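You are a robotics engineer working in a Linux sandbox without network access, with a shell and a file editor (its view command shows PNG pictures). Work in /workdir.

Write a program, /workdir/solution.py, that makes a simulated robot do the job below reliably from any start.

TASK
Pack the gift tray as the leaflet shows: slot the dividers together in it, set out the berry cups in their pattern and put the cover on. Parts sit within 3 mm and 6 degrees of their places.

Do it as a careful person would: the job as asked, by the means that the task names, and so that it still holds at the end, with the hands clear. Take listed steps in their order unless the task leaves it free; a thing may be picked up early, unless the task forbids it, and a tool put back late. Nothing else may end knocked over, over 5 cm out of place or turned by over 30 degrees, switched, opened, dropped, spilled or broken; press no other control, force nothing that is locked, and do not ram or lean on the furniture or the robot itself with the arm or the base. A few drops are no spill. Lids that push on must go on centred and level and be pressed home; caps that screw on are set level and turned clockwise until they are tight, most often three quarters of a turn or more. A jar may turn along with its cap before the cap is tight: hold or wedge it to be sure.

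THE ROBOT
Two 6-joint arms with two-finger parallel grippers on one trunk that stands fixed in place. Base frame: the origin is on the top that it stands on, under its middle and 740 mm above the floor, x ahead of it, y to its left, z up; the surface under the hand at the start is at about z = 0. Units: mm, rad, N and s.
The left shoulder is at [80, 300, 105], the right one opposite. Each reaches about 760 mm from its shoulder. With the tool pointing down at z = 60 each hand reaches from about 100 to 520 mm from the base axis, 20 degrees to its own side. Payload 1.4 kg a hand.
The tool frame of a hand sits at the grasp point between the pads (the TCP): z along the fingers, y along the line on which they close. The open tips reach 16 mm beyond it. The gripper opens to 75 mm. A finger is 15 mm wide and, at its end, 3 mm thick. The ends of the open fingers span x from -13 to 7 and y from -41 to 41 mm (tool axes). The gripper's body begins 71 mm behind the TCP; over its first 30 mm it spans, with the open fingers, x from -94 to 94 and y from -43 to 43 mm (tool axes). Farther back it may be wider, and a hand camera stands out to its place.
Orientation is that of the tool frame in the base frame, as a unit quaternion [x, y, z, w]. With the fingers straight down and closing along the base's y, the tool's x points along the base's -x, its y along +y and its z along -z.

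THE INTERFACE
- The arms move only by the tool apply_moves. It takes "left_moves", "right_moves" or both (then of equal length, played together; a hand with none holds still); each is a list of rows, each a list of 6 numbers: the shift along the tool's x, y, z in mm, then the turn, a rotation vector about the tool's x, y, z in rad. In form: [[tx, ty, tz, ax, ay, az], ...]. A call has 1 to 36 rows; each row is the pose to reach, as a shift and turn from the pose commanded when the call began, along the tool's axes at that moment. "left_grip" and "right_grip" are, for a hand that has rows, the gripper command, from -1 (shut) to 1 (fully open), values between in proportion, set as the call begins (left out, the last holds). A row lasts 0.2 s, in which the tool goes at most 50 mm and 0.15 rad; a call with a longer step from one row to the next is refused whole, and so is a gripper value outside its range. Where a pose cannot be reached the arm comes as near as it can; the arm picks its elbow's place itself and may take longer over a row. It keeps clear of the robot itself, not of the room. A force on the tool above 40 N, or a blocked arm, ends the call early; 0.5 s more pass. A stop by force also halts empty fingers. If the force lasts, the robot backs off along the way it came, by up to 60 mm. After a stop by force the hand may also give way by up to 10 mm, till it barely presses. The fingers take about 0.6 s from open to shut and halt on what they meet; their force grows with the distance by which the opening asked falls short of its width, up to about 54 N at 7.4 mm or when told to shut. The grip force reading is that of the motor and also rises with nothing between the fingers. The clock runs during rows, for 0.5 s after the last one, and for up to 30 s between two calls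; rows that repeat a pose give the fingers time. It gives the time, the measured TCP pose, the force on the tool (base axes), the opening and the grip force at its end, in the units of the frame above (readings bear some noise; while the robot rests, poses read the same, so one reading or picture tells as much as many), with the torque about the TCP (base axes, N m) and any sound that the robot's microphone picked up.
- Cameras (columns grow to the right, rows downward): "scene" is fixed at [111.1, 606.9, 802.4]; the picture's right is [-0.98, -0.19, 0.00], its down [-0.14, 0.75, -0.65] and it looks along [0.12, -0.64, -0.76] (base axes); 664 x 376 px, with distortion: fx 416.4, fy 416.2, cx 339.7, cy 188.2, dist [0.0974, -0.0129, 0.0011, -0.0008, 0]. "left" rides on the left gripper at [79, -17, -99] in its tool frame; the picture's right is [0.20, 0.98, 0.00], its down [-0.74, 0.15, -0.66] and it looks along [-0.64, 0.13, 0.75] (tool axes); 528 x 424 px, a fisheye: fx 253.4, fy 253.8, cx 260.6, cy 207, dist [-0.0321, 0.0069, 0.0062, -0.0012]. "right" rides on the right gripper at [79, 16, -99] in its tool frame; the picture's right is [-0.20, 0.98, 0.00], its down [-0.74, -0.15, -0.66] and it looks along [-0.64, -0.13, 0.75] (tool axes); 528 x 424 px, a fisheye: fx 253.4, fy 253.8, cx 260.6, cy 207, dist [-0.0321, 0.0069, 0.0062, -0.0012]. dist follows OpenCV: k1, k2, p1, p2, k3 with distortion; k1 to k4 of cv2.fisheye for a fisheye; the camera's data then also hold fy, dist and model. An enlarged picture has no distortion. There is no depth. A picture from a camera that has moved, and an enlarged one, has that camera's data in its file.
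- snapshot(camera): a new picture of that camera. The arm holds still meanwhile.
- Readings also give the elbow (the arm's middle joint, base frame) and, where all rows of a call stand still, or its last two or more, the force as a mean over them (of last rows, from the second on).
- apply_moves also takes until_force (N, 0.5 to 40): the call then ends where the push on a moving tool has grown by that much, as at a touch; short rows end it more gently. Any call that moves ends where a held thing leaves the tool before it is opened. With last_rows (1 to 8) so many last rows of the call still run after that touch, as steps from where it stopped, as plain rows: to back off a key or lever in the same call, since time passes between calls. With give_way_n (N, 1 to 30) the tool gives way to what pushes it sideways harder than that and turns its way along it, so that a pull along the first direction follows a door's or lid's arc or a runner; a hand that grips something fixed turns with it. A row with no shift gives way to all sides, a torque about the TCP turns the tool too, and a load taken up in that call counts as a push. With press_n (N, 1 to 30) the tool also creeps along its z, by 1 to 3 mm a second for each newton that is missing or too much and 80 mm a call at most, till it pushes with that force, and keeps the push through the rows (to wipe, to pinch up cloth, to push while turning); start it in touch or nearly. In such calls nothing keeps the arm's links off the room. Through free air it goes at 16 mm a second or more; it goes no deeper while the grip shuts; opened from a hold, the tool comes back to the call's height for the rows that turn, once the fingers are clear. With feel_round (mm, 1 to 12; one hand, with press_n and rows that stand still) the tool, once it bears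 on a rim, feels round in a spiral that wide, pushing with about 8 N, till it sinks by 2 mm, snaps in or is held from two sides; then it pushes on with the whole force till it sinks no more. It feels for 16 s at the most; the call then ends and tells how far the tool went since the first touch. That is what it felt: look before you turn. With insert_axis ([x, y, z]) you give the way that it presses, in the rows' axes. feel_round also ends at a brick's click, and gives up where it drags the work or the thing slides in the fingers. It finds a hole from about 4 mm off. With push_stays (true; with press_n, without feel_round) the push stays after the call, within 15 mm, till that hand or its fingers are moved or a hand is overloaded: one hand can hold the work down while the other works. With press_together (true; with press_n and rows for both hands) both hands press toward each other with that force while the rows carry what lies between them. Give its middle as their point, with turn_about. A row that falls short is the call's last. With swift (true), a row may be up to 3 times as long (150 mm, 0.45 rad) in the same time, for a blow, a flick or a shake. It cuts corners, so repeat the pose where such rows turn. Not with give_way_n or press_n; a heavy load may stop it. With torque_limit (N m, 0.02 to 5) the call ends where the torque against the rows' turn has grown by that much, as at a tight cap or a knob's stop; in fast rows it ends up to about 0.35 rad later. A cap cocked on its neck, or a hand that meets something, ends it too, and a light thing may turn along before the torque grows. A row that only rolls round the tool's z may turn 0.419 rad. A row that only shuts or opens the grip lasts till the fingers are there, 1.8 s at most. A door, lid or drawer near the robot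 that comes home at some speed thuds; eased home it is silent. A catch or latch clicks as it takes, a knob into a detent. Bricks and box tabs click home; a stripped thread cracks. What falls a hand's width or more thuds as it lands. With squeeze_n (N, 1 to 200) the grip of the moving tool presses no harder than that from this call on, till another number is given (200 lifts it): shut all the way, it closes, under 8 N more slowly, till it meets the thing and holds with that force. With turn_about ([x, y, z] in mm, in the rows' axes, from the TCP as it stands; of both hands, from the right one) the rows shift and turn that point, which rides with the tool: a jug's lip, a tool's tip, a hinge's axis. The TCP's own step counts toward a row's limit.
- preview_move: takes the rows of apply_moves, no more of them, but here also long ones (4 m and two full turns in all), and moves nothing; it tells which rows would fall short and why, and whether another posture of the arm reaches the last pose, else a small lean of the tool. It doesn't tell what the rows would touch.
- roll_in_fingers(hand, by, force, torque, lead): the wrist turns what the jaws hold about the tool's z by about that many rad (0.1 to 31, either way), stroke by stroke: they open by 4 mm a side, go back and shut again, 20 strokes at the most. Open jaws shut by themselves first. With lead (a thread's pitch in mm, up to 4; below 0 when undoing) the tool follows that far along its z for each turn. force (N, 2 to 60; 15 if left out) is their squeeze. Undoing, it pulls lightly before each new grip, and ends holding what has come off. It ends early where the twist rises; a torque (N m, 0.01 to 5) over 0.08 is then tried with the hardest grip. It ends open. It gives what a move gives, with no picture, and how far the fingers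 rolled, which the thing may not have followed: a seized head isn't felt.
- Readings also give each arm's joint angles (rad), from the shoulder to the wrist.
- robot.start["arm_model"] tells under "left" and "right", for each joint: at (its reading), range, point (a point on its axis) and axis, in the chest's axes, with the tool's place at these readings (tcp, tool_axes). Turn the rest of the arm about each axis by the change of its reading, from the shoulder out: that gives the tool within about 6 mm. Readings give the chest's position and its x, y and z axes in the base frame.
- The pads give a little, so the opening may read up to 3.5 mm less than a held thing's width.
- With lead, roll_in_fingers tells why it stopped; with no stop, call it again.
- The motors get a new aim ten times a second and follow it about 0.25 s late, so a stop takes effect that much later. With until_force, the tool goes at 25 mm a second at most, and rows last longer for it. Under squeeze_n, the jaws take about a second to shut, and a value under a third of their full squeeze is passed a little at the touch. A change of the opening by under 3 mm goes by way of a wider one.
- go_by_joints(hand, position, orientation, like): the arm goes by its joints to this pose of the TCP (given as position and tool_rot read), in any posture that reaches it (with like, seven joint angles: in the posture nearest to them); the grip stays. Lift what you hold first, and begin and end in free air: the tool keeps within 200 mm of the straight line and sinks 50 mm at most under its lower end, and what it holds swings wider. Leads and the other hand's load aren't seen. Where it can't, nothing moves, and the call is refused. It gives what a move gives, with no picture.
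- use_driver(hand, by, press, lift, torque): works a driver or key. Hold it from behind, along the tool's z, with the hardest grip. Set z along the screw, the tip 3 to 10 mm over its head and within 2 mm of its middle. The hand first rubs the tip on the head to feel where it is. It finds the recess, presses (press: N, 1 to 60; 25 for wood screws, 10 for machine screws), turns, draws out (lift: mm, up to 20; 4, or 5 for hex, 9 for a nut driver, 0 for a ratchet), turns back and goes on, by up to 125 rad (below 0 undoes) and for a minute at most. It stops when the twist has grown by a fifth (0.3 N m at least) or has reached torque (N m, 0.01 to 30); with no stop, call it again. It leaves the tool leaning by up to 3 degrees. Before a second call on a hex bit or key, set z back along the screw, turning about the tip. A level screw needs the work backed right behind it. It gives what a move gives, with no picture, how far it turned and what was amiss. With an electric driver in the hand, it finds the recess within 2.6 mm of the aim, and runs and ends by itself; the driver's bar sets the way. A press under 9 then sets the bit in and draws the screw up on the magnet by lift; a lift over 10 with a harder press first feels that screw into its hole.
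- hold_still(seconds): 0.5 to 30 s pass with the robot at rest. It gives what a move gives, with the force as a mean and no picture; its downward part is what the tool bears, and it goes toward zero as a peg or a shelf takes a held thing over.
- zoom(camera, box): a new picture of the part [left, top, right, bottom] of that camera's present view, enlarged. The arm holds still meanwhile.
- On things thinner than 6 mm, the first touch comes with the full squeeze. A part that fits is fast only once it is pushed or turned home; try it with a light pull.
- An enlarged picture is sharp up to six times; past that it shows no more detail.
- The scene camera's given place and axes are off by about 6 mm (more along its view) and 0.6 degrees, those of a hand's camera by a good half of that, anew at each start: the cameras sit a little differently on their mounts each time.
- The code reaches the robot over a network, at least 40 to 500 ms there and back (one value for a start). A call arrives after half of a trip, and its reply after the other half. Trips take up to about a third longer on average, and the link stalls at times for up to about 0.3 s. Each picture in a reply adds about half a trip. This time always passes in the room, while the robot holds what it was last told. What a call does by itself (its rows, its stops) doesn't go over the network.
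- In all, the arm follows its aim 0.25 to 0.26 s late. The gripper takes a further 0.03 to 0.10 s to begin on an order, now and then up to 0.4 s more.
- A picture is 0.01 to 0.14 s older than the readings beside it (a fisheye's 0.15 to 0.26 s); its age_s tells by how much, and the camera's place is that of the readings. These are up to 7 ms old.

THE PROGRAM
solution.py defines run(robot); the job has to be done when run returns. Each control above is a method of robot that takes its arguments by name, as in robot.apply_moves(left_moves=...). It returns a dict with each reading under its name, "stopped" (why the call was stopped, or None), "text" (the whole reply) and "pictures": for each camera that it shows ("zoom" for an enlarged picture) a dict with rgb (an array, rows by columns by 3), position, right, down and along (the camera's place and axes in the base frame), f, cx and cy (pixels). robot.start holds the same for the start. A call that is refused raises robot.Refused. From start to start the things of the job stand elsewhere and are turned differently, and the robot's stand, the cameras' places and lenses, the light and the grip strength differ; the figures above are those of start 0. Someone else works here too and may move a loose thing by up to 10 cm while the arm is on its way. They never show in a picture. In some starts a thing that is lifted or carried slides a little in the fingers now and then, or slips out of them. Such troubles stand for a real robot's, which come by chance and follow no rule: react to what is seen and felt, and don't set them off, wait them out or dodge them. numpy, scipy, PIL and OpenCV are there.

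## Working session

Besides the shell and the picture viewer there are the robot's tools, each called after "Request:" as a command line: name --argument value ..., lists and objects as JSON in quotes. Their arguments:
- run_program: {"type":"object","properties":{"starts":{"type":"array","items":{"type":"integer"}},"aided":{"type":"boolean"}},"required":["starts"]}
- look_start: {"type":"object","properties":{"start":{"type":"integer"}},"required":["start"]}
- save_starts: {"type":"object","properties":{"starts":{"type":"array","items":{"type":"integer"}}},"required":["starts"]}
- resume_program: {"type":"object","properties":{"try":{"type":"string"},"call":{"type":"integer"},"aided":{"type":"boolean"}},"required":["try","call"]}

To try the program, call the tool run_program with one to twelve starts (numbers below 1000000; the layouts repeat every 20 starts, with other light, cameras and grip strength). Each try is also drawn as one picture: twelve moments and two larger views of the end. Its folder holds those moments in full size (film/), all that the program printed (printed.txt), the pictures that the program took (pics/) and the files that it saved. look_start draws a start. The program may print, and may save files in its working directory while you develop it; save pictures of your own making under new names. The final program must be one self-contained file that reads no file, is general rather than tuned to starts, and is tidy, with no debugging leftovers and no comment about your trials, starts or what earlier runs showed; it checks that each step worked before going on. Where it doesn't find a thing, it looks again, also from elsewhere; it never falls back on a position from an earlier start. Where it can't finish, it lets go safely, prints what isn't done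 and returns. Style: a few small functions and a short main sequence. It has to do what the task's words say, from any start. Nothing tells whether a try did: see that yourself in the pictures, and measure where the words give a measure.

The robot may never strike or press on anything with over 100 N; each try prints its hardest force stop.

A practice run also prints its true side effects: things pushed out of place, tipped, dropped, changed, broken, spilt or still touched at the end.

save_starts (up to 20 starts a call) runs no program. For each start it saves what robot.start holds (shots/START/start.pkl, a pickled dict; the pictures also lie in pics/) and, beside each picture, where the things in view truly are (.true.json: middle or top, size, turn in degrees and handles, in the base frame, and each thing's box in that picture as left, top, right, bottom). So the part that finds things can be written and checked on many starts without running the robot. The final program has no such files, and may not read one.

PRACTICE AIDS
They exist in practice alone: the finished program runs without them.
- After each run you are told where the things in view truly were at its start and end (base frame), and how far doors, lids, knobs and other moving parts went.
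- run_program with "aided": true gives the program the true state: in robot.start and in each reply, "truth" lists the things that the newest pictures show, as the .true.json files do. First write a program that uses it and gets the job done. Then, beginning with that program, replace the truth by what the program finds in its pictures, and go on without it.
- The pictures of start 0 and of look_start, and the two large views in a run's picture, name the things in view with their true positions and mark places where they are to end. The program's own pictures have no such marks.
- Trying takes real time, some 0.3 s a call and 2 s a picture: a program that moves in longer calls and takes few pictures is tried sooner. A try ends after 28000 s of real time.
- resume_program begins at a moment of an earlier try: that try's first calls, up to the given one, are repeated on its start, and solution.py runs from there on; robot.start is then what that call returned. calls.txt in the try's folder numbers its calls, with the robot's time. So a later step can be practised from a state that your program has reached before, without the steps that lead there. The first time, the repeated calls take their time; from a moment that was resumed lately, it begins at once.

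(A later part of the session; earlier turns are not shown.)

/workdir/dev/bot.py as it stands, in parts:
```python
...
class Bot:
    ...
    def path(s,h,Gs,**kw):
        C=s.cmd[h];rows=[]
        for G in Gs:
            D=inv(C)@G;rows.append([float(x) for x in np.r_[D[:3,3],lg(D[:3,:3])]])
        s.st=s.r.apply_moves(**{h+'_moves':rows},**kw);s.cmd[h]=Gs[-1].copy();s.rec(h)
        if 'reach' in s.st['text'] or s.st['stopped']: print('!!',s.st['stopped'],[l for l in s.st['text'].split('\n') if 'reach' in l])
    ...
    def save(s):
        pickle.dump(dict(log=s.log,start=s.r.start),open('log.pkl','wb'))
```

View /tmp/m3.png

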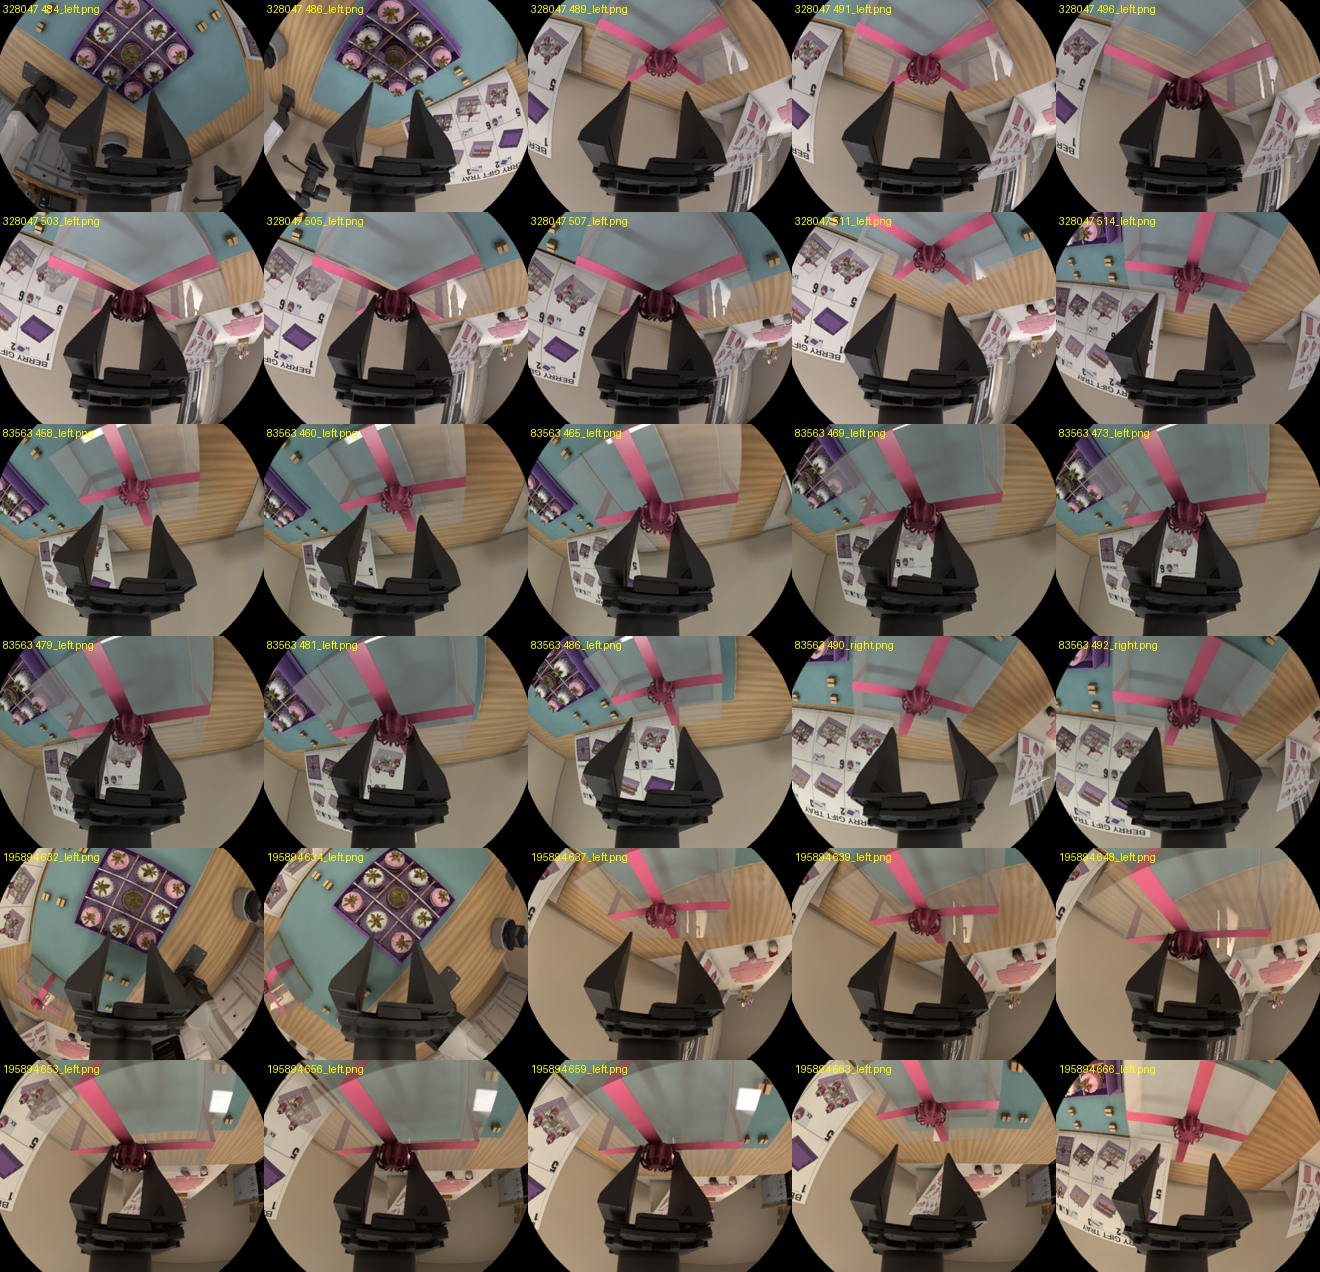

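```bash
cd /workdir && sed -n 470,530p solution.py && python3 - <<'E'
import glob,os
from PIL import Image,ImageDraw
def pics(s):
    d=sorted(glob.glob(f'runs/*start{s}'))[-1]
    ps=sorted(glob.glob(d+'/pics/*.png'),key=lambda p:int(os.path.basename(p).split('_')[0]))
    calls=[l.split() for l in open(d+'/calls.txt')]
    snaps=[int(c[0]) for c in calls if c[-1] in('snapshot','zoom')]
    ps=[p for p in ps if not os.path.basename(p).startswith('000')]
    print(s,len(ps),len(snaps))
    return list(zip(snaps,ps))
W,H=264,212
ev=[(105805,220),(439168,532),(439168,580),(195894,161),(195894,262),(539278,166),(873652,489)]
im=Image.new('RGB',(W*6,H*(len(ev)+1)))
dr=ImageDraw.Draw(im)
for r,(s,c) in enumerate(ev):
    L=pics(s)
    sel=[x for x in L if x[0]<c][-2:]+[x for x in L if x[0]>c][:4]
    for i,(k,p) in enumerate(sel):
        im.paste(Image.open(p).convert('RGB').resize((W,H)),(i*W,r*H))
        dr.text((i*W+3,r*H+3),f'{s} call {k} (joints {c})',fill=(255,255,0))
L=pics(83563)
for i,(k,p) in enumerate(L[-24:-18]):
    im.paste(Image.open(p).convert('RGB').resize((W,H)),(i*W,len(ev)*H))
    dr.text((i*W+3,len(ev)*H+3),f'83563 call {k}',fill=(255,255,0))
im.save('/tmp/m4.png')
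E
```

```text
        self.reading = pose(reply[self.side + "_position"], Rotation.from_quat(reply[self.side + "_tool_rot"]).as_rotvec())

    def look(self, tray, milky):
        """Takes a picture and corrects the arm's model by the board and the tray in it. Returns it and the tray's place."""
        picture, place = Picture(self.robot.snapshot(camera=self.side)["pictures"][self.side], self.cast, milky), tray.place
        hide_gripper(picture, self.lens, self.width)

        def board_seen(x):
            return inv(self.truly(self.joints, x[..., :36])[0] @ self.lens)
        views = [(picture, LANDMARKS, board_seen), (picture, tray.shapes[0], lambda x: board_seen(x) @ tray.place @ pose6(x[..., 36:]))]
        mean, doubt = np.r_[self.errors, np.zeros(6)], block_diag(self.cov, tray.DRIFT)
        for reaches in ((6, 3, 2), (20, 12, 6, 3, 2), (60, 40, 20, 12, 6, 3, 2))[int(self.cov[0, 0] == DOUBT[0] ** 2) * 2:]:
            x, cov, shares = fit(views, mean, doubt, reaches)
            picture.shares = np.multiply(shares, 1.8 if milky else 1)
            if sum(picture.shares) > 0.35 * np.count_nonzero(picture.shares) > 0 and (x - mean) @ np.linalg.solve(doubt, x - mean) < 70:
                self.errors, self.cov, place = x[:36], cov[:36, :36], place @ pose6(x[36:])
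                break
        else:
            picture.shares = [0, 0]
        picture.camera = self.tool @ self.lens
        return picture, place

    def play(self, rows, **options):
        """Sends rows in calls of at most 36. Tells whether they all ran."""
        if self.aim is None:
            self.aim, here = self.joints, self.chain(self.joints)[0]
            with contextlib.suppress(self.robot.Refused):
                self.robot.go_by_joints(hand=self.side, position=here[:3, 3].tolist(),
                                        orientation=Rotation.from_matrix(here[:3, :3]).as_quat().tolist())
        aims = self.paced([self.aim, *rows], 48, 0.145)
        for first in range(0, len(aims), 36):
            batch = np.array(aims[first:first + 36])
            moves = vector6(inv(self.chain(self.aim)[0]) @ self.chain(batch)[0])
            reply = self.robot.apply_moves(**{self.side + "_moves": moves.tolist()}, **options)
            self.note(reply)
            self.aim = batch[-1]
            if reply["stopped"] or "out of reach" in reply["text"]:
                self.aim = self.partner.aim = None
                return False
        return True

    def paced(self, postures, step, turn):
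        """The way through these postures in rows of at most this step and turn."""
        rows = []
        for a, b in zip(postures, postures[1:]):
            tools = self.chain(np.linspace(a, b, 9))[0]
            strides = 8 * norm(gap(tools[1:], tools[:-1]).reshape(8, 2, 3), axis=2) / (step, turn)
            rows += list(np.linspace(a, b, int(strides.max()) + 2)[1:])
        return rows

    def follow(self, postures):
        """Moves through postures. The aim leads each joint by its friction, and lets that lead go at the end."""
        reached, lead, rows = self.joints, 0, []
        for row in self.paced([self.joints, *postures], 35, 0.12):
            moving = abs(row - reached) > 0.0012
            lead = np.where(moving, np.sign(row - reached) * FRICTION, lead)
            reached = np.where(moving, row, reached)
            rows.append(reached + lead)
        return self.play(np.array([*rows, rows[-1], reached]) + self.droop)

    def glide(self, goal, step=10, sway=None):
105805 129 129
439168 217 217
439168 217 217
195894 190 190
195894 190 190
539278 156 156
873652 183 183
83563 149 149
```

View /tmp/m4.png

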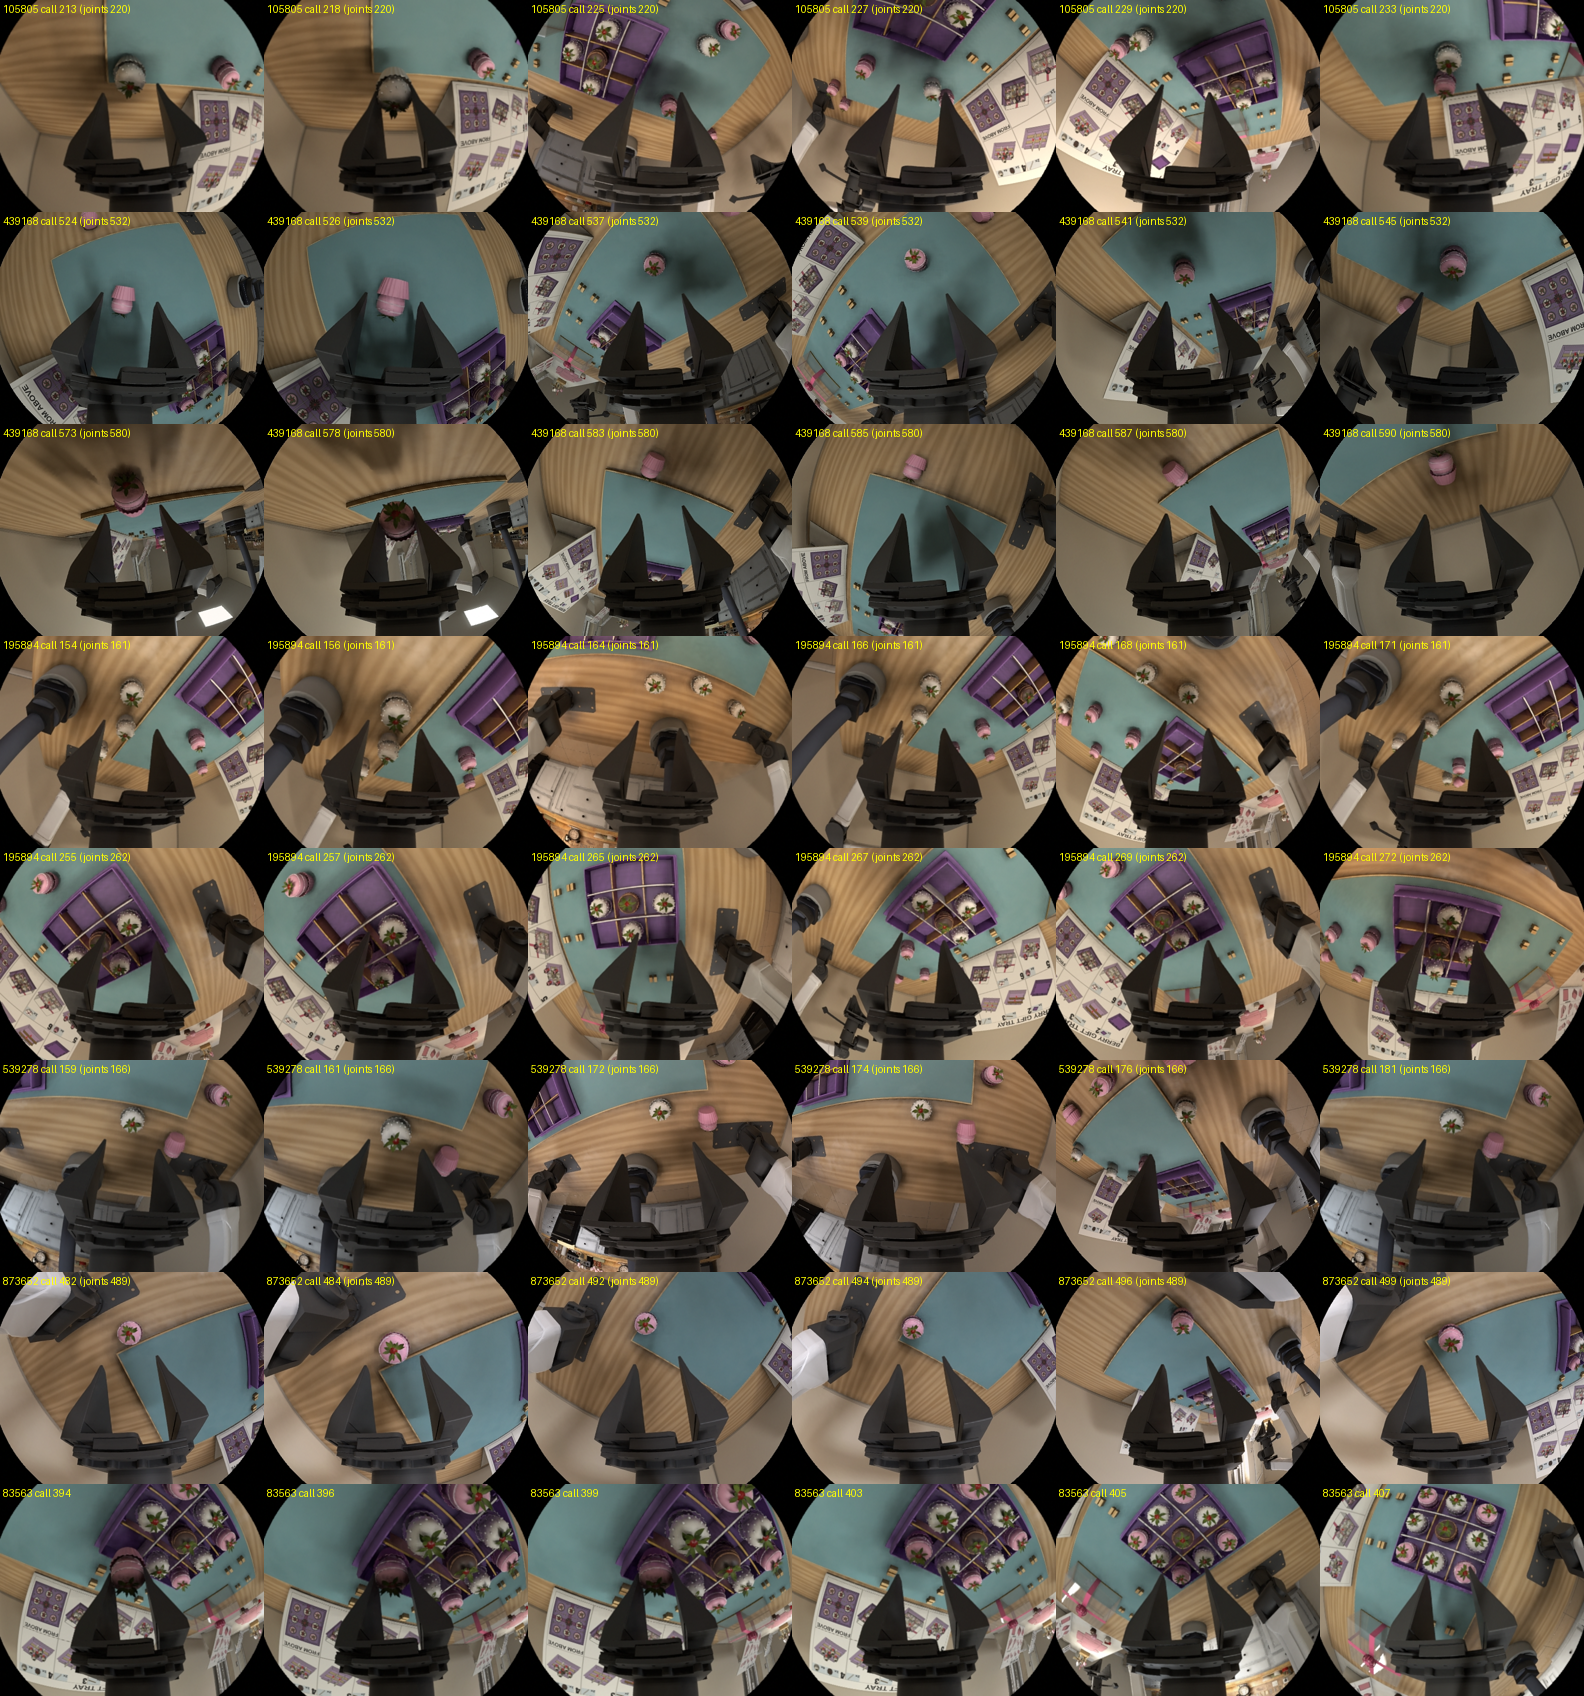

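```bash
cd /workdir && for d in runs/034_* runs/035_*; do echo "$(wc -l < $d/calls.txt) $(grep -c go_by $d/calls.txt) $d"; done | sort -n; for d in runs/034_* runs/035_*; do cmp -s $d/solution.py solution.py || echo "differs $d"; done; python3 - <<'E'
import glob,os
from PIL import Image,ImageDraw
ds=sorted(glob.glob('runs/034_*')+glob.glob('runs/035_*'))
ds=[d for d in ds if open(d+'/calls.txt').read().count('go_by')==2]
ds.sort(key=lambda d:-len(open(d+'/calls.txt').readlines()))
d=ds[0]
ps=sorted(glob.glob(d+'/pics/*.png'),key=lambda p:int(os.path.basename(p).split('_')[0]))
ps=ps[::3][:72]
W,H=198,159
im=Image.new('RGB',(W*9,H*8));dr=ImageDraw.Draw(im)
for i,p in enumerate(ps):
    x,y=i%9*W,i//9*H
    im.paste(Image.open(p).convert('RGB').resize((W,H)),(x,y));dr.text((x+2,y+2),os.path.basename(p),fill=(255,255,0))
im.save('/tmp/m5.png');print(d,len(ps))
E
```

```text
398 2 runs/034_start61321
416 2 runs/035_start317036
419 2 runs/035_start973645
424 4 runs/034_start105805
434 2 runs/034_start651410
434 2 runs/034_start762531
436 2 runs/035_start640399
454 2 runs/035_start206915
454 2 runs/035_start428157
454 2 runs/035_start984773
462 2 runs/034_start540289
473 2 runs/034_start83563
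473 2 runs/035_start184770
492 2 runs/034_start328047
504 2 runs/034_start216926
515 2 runs/034_start94684
517 4 runs/035_start539278
525 2 runs/035_start862522
531 2 runs/034_start50200
586 2 runs/035_start751408
632 4 runs/035_start873652
639 5 runs/035_start195894
688 2 runs/034_start72442
693 6 runs/034_start439168
runs/034_start72442 66
```

View /tmp/m5.png

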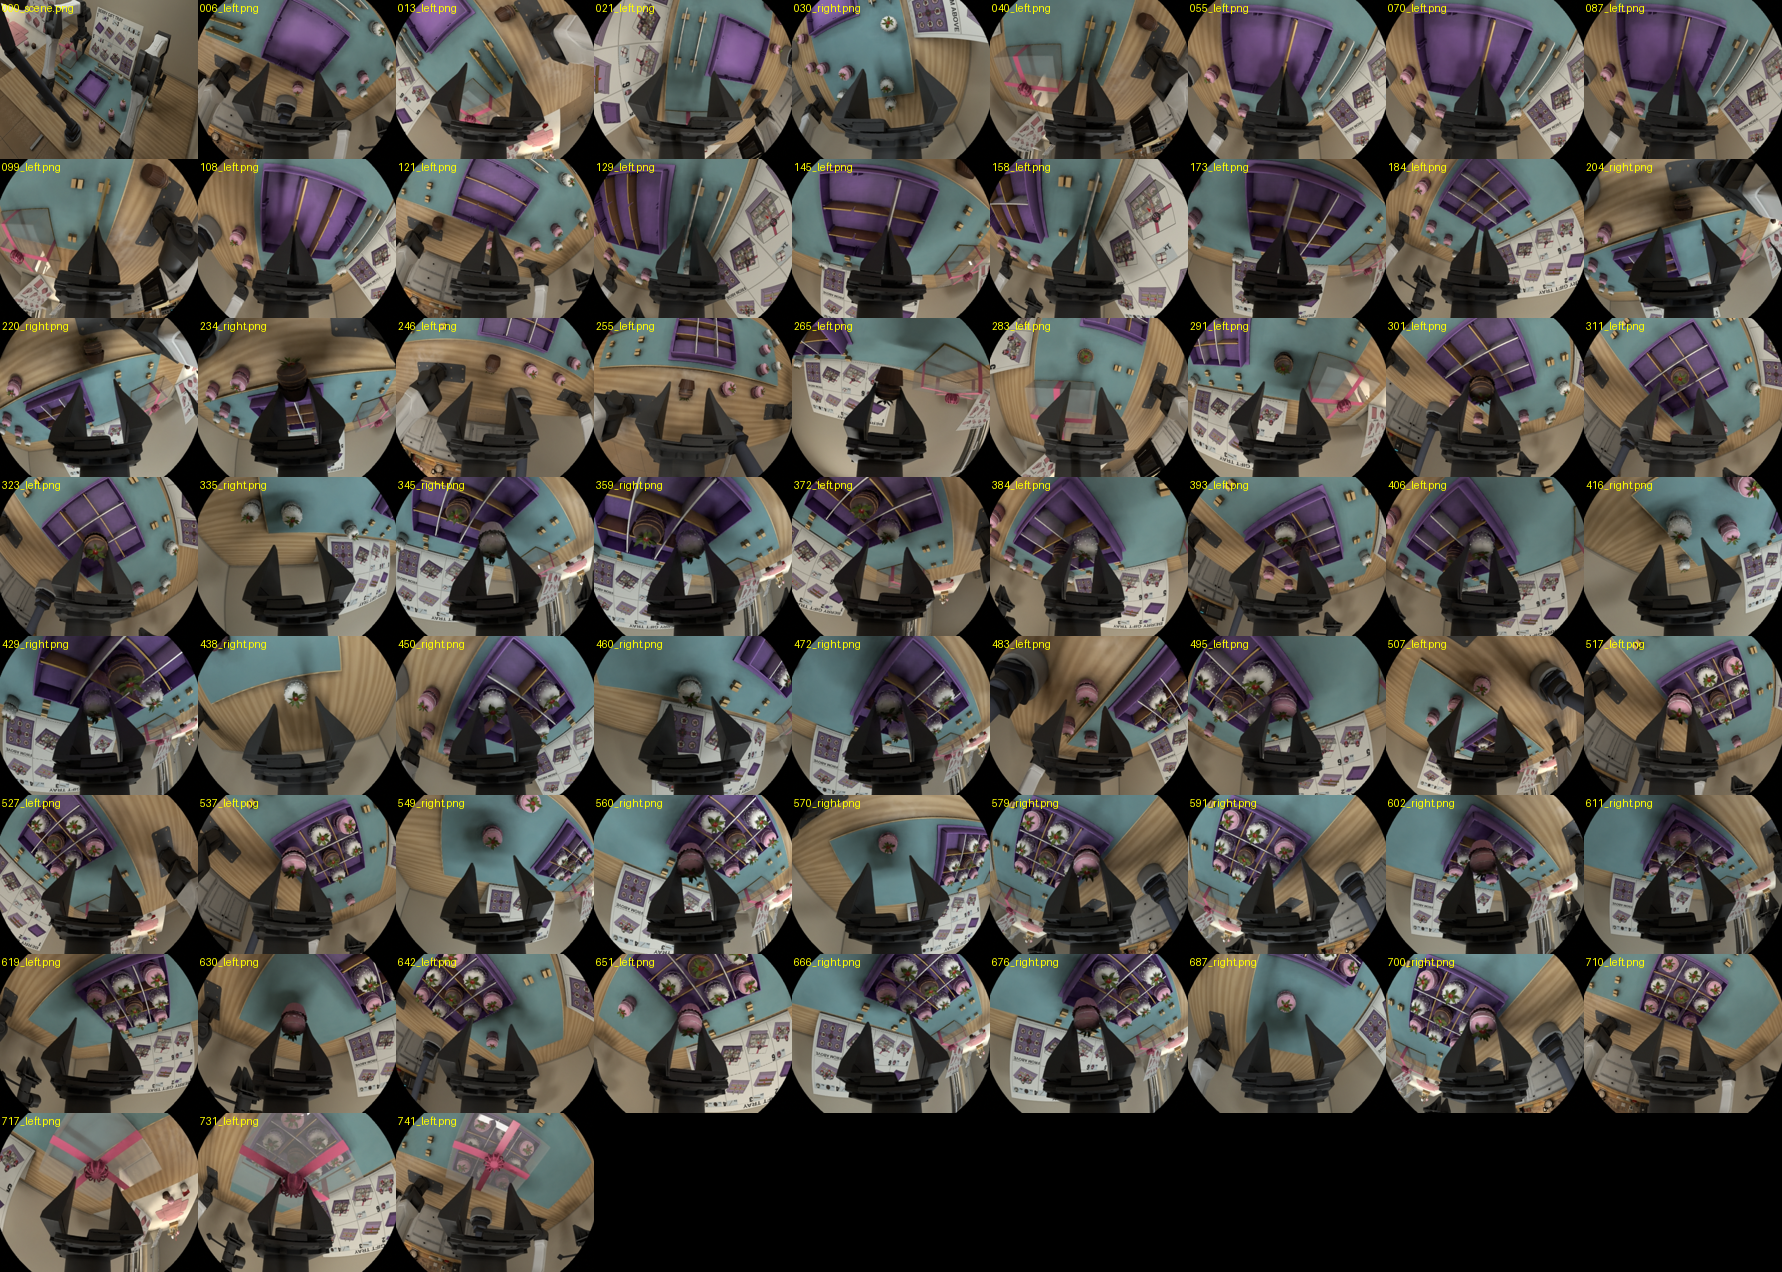

